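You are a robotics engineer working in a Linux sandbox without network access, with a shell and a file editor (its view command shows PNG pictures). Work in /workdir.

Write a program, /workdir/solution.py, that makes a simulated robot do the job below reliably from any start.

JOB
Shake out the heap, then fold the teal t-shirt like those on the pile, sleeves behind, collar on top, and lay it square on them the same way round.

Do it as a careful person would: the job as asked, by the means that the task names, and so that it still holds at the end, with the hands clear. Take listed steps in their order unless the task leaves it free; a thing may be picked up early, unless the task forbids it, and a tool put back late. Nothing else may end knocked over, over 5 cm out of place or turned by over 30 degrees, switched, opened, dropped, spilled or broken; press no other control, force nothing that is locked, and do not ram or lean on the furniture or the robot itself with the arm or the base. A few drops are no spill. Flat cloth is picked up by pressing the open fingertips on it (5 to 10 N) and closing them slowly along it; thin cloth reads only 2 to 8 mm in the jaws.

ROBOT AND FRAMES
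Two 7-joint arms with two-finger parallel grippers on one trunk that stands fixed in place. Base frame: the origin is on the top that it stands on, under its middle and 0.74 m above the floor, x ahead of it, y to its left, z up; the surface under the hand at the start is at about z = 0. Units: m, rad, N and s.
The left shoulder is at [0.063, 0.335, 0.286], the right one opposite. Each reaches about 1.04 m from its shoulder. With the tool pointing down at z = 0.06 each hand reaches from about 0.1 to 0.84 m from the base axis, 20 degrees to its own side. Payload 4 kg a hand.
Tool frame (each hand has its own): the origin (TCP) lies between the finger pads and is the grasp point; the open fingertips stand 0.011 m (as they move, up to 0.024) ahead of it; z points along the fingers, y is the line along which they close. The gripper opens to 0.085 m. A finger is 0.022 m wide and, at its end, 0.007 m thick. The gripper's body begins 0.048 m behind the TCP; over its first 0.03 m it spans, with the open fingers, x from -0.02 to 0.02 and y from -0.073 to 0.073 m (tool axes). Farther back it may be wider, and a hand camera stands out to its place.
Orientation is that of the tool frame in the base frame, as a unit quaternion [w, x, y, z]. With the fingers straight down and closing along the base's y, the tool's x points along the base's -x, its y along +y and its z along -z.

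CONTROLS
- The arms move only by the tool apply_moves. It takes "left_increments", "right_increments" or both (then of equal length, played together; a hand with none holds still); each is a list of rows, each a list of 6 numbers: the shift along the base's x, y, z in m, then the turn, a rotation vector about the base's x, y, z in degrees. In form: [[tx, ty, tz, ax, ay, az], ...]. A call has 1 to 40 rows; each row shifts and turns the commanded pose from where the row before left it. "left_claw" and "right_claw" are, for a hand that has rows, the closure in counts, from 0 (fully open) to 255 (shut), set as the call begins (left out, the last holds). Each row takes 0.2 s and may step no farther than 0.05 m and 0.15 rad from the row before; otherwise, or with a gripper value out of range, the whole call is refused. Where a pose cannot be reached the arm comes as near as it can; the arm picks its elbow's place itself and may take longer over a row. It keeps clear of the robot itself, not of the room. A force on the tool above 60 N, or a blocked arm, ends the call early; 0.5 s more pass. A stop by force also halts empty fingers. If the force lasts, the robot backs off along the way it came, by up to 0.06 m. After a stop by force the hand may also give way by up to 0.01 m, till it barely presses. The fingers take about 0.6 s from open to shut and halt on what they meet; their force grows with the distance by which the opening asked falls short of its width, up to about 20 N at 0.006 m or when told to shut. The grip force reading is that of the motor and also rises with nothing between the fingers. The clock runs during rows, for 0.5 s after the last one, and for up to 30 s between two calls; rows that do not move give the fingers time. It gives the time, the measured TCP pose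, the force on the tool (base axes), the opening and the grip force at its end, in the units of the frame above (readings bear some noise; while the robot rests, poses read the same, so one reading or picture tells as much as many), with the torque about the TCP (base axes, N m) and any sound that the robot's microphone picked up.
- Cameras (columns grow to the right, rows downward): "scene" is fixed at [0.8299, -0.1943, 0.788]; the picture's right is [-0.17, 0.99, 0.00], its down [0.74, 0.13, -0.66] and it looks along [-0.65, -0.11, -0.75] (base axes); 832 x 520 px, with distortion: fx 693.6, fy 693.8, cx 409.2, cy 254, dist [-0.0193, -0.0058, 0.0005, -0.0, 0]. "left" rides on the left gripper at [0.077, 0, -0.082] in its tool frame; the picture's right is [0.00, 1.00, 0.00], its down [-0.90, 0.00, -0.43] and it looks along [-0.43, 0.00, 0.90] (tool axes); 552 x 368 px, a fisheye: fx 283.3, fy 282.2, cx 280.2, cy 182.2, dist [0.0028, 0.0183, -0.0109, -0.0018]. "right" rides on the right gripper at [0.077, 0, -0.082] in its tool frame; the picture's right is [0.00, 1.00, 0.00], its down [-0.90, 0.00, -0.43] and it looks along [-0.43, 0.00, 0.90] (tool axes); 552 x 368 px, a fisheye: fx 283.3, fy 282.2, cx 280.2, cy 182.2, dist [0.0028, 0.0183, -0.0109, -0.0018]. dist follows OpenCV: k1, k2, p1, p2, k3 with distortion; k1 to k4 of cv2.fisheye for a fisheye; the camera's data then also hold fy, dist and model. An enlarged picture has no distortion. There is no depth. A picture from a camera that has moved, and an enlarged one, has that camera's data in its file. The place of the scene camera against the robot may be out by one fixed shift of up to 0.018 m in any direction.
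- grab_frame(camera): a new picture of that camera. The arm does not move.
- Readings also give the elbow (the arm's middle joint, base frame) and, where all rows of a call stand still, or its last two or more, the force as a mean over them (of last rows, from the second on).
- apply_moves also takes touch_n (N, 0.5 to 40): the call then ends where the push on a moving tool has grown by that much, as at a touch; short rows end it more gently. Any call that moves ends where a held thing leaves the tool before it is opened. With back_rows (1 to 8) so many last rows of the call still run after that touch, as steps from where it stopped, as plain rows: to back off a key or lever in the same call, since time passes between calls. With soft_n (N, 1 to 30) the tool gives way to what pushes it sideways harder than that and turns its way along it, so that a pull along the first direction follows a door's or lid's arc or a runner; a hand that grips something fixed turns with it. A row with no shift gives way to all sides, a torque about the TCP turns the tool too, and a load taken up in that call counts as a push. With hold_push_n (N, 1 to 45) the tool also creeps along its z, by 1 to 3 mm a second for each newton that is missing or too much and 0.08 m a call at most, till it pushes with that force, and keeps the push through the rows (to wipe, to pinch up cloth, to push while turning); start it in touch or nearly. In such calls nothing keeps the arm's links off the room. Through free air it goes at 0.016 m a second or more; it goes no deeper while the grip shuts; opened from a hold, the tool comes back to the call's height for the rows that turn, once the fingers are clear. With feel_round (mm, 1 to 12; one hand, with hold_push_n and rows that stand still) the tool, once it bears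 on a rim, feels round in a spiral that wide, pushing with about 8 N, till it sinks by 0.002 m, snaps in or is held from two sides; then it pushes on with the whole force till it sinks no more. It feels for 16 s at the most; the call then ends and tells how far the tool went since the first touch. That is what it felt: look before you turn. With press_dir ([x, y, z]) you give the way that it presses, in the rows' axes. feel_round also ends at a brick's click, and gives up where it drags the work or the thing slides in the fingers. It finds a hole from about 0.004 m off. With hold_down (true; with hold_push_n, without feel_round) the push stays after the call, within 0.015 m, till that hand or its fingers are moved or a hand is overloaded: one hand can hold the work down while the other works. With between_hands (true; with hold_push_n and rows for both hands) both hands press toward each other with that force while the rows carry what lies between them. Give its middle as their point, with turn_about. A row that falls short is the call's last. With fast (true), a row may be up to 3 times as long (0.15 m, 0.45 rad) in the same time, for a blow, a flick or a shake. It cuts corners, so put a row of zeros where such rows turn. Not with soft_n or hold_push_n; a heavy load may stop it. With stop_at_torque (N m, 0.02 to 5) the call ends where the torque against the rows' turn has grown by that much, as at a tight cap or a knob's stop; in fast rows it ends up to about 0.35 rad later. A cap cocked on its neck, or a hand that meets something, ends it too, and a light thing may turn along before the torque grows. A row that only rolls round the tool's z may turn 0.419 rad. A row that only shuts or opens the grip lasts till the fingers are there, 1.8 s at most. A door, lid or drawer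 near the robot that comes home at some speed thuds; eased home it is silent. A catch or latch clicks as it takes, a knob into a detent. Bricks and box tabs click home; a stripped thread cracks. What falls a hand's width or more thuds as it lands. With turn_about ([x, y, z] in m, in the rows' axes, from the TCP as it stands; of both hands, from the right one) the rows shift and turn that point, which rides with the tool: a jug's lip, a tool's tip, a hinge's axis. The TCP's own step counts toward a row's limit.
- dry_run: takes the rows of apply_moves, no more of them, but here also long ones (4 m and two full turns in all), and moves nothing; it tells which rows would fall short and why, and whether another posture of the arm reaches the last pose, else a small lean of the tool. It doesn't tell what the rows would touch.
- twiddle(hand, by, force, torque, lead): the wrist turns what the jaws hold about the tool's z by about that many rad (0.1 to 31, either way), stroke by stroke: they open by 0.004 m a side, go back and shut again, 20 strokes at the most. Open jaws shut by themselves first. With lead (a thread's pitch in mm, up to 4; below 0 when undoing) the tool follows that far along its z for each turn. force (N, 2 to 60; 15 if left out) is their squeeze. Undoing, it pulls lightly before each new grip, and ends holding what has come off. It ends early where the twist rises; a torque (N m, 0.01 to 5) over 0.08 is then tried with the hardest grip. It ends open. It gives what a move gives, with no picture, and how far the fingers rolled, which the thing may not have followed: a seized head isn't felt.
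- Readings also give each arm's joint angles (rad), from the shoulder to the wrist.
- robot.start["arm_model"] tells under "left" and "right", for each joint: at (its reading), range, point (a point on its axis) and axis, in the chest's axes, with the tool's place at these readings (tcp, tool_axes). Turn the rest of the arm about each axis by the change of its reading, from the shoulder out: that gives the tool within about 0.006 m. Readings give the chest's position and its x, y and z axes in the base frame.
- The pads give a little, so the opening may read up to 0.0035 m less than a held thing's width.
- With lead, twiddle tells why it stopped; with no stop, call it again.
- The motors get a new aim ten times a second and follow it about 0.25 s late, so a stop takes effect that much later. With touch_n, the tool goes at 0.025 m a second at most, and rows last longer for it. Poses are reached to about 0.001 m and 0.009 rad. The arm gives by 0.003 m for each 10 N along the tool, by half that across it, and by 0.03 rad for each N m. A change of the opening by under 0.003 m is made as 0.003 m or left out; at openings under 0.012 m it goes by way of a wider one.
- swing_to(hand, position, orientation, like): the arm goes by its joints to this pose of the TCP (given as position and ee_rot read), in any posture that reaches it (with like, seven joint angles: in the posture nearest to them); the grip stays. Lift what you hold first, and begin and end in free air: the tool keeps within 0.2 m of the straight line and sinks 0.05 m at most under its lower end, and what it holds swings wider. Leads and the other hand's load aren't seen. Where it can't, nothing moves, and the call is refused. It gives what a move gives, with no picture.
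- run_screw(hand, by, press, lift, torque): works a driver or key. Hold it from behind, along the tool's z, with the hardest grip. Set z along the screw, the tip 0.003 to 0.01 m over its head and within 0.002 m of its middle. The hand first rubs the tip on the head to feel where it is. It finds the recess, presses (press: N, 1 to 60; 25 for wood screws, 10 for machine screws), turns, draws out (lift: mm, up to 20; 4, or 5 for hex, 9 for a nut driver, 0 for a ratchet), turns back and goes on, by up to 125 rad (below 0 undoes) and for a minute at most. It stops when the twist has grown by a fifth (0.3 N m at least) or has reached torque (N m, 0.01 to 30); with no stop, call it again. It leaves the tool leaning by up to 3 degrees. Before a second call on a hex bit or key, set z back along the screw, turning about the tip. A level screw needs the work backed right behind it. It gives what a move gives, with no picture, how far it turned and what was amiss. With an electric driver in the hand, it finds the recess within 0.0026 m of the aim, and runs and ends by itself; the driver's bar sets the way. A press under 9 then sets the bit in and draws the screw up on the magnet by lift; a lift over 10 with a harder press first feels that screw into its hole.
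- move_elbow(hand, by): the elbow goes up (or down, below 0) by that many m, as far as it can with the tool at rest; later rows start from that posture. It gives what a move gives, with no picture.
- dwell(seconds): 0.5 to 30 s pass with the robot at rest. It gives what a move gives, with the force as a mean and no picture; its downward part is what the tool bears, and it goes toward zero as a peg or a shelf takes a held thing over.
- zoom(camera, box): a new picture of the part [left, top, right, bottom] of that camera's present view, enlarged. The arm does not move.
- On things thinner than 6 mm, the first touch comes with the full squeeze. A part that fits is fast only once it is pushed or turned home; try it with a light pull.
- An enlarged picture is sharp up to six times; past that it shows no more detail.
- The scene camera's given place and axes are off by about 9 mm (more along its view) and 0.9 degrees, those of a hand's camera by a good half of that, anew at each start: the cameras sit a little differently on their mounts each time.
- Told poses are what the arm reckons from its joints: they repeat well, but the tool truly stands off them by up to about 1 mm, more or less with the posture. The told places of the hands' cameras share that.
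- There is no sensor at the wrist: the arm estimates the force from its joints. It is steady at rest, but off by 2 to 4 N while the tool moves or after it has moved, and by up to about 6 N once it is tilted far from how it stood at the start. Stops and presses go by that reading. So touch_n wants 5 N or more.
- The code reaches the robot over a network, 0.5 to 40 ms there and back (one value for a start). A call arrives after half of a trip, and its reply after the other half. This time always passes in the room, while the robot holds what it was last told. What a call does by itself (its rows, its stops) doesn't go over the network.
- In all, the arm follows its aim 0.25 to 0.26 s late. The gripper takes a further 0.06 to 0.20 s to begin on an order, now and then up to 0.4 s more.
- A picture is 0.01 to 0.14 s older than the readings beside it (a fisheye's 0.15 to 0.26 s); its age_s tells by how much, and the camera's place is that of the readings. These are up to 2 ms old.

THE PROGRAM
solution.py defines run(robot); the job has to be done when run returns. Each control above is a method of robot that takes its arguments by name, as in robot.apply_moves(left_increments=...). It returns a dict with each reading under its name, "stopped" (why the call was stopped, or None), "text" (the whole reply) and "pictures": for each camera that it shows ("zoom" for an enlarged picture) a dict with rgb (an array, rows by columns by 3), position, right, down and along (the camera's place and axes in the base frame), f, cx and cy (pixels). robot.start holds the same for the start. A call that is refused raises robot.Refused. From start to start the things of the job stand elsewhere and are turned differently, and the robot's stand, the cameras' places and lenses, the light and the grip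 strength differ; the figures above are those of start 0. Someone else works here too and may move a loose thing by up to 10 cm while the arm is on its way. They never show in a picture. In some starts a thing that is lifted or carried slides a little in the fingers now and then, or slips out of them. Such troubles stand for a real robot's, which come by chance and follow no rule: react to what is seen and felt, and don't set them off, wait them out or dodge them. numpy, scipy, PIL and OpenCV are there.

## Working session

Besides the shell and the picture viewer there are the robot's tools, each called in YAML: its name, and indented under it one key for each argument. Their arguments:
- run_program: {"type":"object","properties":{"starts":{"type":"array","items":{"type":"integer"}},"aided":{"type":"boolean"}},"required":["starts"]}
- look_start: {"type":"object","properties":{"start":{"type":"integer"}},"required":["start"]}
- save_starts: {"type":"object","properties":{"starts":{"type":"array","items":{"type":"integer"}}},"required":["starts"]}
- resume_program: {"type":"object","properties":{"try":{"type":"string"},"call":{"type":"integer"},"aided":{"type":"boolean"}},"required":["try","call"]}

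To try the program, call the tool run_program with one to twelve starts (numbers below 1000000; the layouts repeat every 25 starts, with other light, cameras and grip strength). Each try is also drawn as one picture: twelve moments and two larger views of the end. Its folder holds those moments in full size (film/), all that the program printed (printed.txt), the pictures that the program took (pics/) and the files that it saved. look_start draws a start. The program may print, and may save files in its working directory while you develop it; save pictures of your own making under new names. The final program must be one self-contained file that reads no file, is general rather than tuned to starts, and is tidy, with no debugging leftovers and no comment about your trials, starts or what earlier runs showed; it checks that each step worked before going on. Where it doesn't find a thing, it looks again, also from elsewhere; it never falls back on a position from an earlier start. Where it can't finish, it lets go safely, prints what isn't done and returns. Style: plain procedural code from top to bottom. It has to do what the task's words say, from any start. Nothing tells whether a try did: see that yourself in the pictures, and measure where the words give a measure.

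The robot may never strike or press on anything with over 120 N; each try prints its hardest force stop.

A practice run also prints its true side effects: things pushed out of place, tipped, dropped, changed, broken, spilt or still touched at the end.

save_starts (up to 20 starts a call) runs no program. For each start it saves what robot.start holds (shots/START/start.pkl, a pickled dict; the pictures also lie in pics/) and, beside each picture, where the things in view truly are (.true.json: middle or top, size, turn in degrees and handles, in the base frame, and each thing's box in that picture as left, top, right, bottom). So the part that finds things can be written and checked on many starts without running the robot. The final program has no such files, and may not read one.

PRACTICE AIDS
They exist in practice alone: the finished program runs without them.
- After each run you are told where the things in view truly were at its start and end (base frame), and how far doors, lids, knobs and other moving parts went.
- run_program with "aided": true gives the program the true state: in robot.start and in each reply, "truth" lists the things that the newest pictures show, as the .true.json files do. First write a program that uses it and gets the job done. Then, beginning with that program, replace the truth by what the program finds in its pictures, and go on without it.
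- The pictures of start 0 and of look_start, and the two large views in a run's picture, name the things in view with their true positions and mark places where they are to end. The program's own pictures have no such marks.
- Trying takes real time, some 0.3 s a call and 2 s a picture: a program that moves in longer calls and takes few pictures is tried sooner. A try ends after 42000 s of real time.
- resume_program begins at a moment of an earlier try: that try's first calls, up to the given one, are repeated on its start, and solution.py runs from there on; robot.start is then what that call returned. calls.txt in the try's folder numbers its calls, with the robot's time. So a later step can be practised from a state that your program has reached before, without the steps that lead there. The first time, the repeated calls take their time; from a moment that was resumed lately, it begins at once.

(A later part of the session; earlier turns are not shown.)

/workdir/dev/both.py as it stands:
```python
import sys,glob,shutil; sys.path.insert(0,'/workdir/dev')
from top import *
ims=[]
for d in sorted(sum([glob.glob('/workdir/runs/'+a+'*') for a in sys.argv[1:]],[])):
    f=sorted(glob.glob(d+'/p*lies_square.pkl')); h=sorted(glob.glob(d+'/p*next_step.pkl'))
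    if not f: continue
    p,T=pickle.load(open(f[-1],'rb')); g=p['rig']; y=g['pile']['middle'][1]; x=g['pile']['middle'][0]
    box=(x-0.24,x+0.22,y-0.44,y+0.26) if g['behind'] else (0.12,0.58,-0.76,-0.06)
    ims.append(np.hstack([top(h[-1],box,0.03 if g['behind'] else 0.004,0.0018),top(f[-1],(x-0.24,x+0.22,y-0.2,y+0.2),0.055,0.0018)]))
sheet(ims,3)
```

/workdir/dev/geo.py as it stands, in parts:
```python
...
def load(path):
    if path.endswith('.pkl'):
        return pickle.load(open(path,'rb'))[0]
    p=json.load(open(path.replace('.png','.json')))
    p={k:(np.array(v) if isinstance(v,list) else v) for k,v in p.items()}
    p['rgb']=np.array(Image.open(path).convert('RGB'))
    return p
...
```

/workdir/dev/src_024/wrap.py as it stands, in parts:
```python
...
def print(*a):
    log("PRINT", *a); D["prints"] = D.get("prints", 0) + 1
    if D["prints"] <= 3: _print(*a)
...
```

View /workdir/pics/m.png

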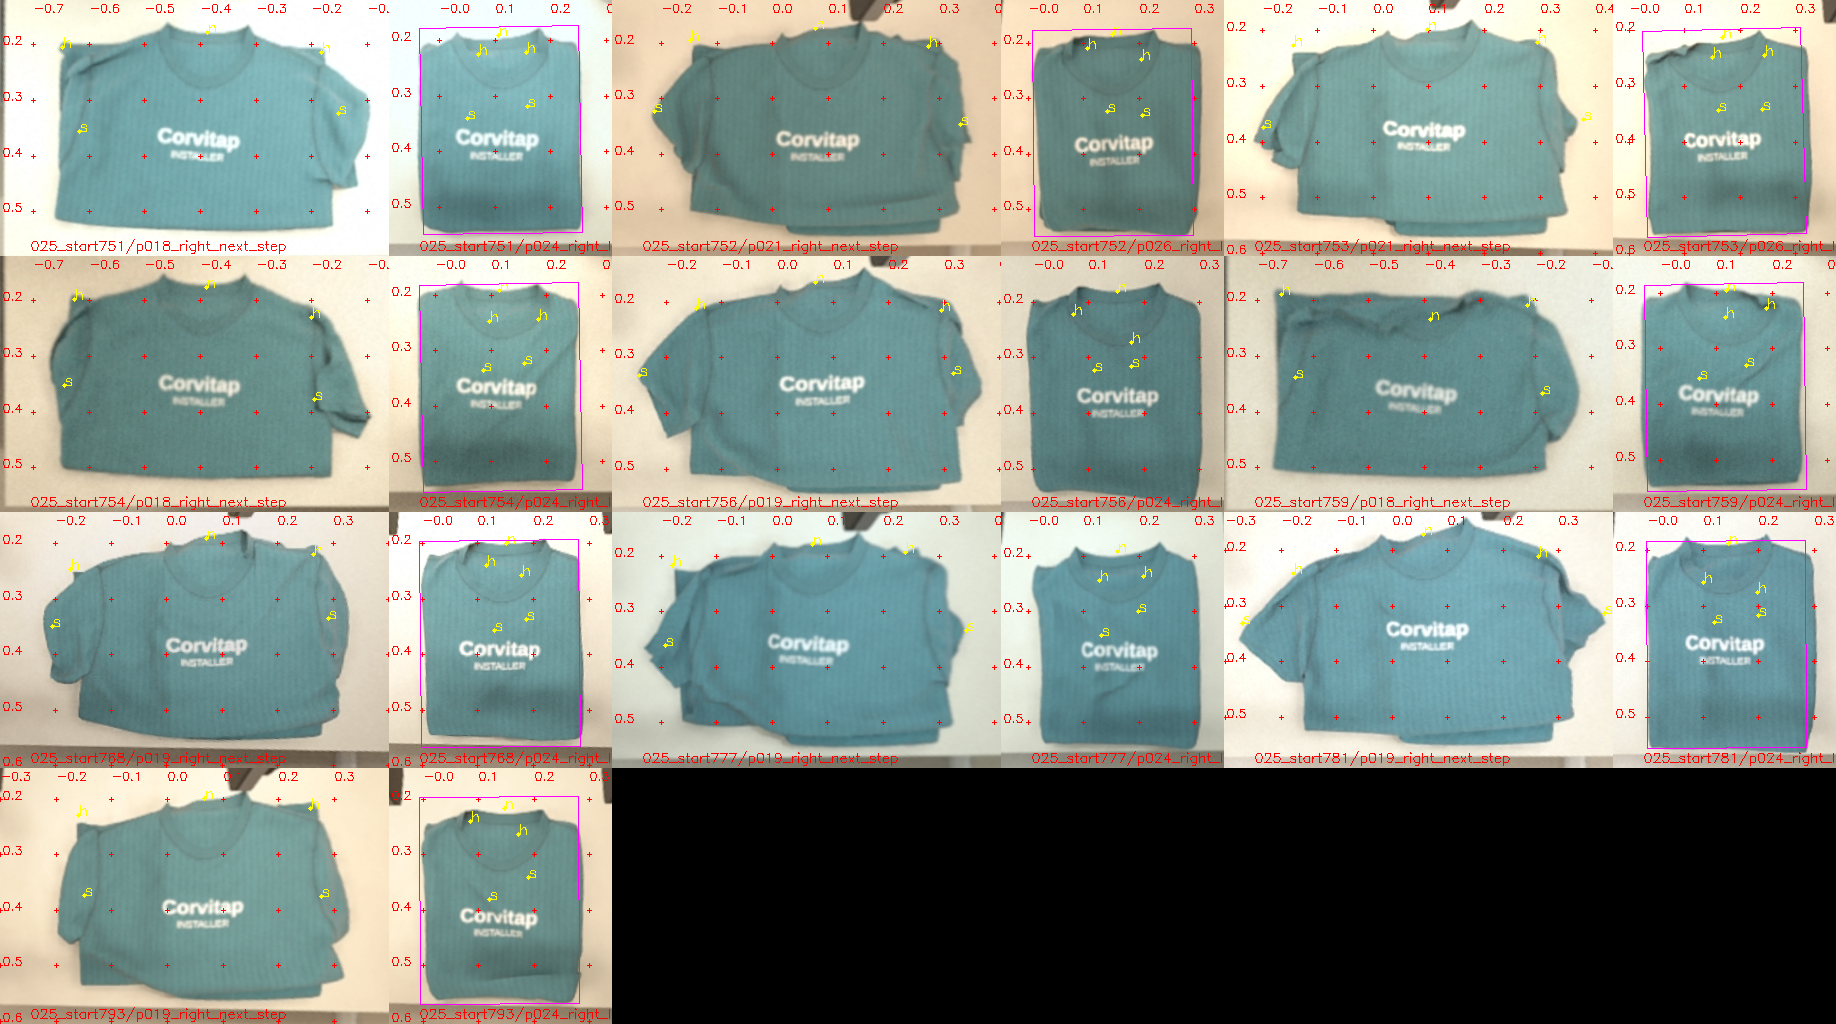

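```bash
cd /workdir/dev; cat raw.py tv.py | head -40; python raw.py 4 480 "025_start778/p00[1-4]*" "025_start764/p0[01]*next_step*" "025_start764/p021*" "025_start759/p0[01]*next_step*"
```

```text
import sys,glob,pickle; sys.path.insert(0,'/workdir/dev')
from top import *
cols,w=int(sys.argv[1]),int(sys.argv[2]); ims=[]
for a in sys.argv[3:]:
    for f in sorted(glob.glob('/workdir/runs/'+a+'*.pkl')):
        p,T=pickle.load(open(f,'rb')); im=p['rgb']
        im=cv2.resize(np.clip(255*(im/255.)**0.75,0,255).astype(np.uint8),(w,int(w*im.shape[0]/im.shape[1])),interpolation=cv2.INTER_AREA)
        cv2.putText(im,'/'.join(f.split('/')[-2:])[:-4],(3,12),0,0.4,(255,0,0)); ims.append(im)
sheet(ims,cols)
import sys,glob; sys.path.insert(0,'/workdir/dev')
from top import *
def tv(f,z=0.004,res=0.0022):
    box=(-0.08,0.68,-0.66,0.38); im=top(f,box,z,res); p,T=pickle.load(open(f,'rb')); g=p['rig']
    px=lambda q:(int(round((q[1]-box[2])/res)),int(round((q[0]-box[0])/res)))
    for q in (g['origin'],*g['shoulder'].values()): cv2.circle(im,px(q),int(0.045/res),(0,0,255))
    return im
if __name__=='__main__':
    sheet([tv(f) for a in sys.argv[2:] for f in sorted(glob.glob('/workdir/runs/'+a+'*.pkl'))],int(sys.argv[1]))
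```

View /workdir/pics/m.png

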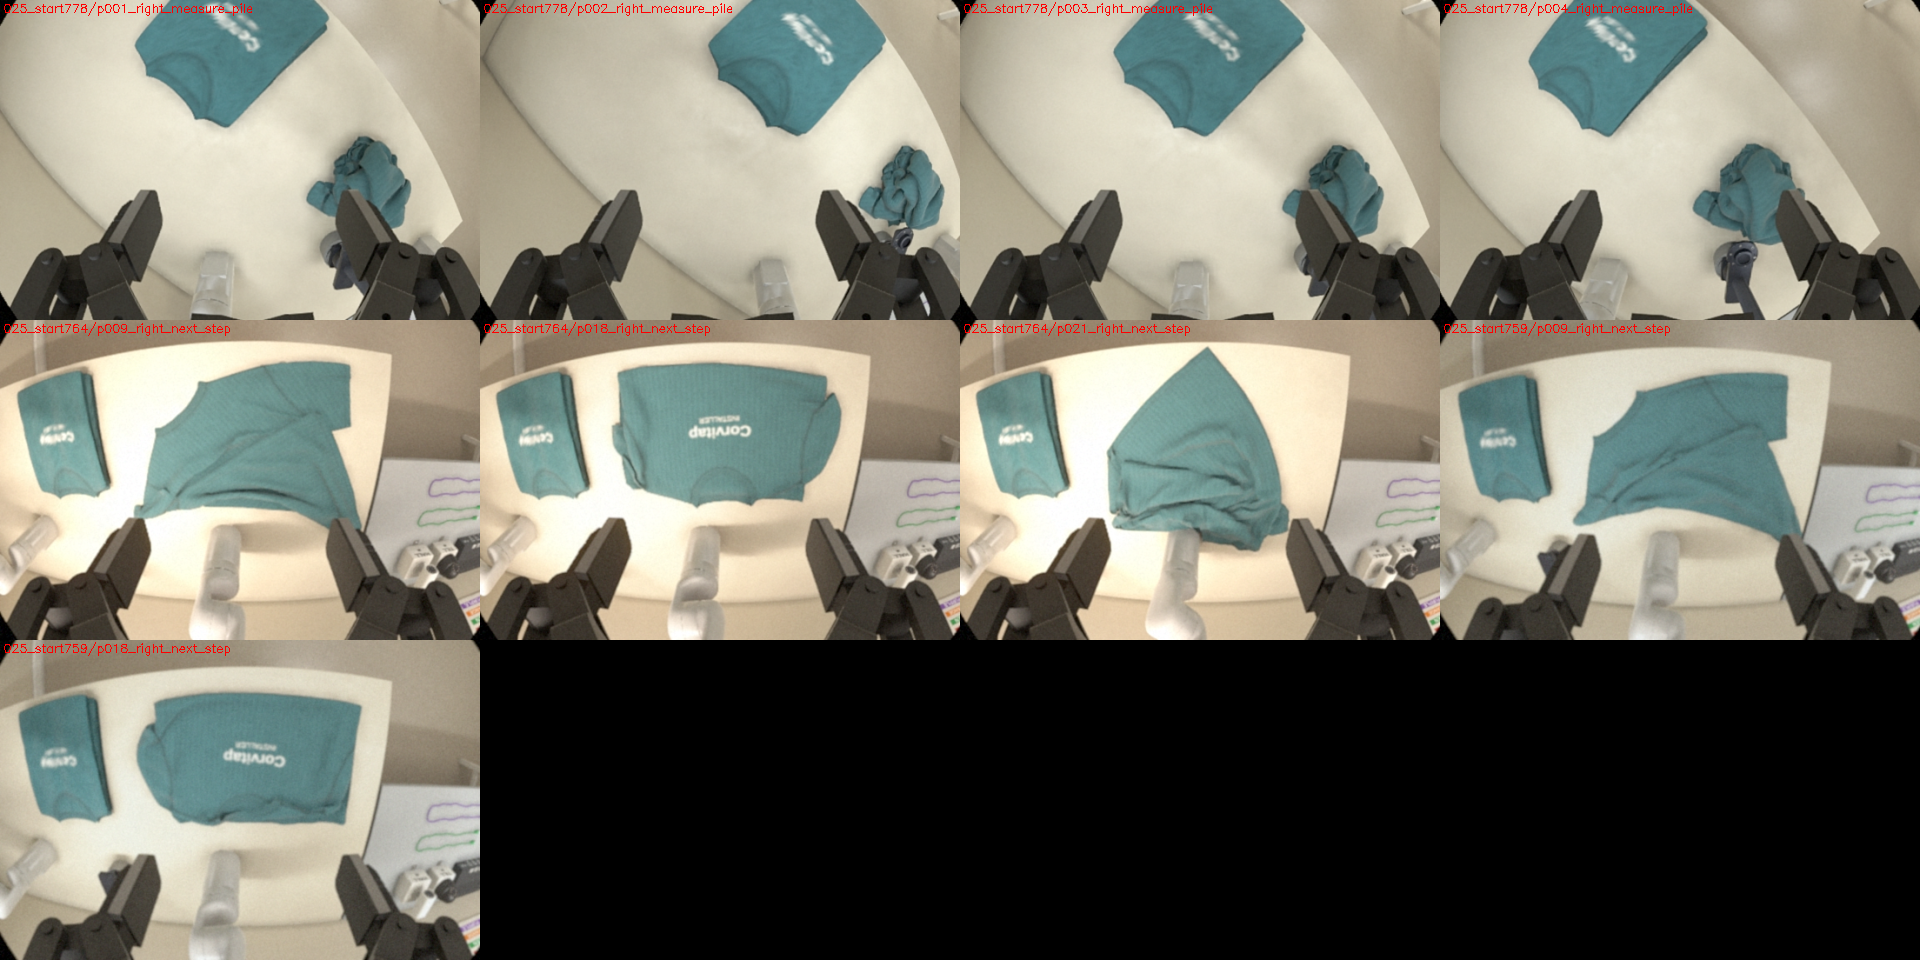

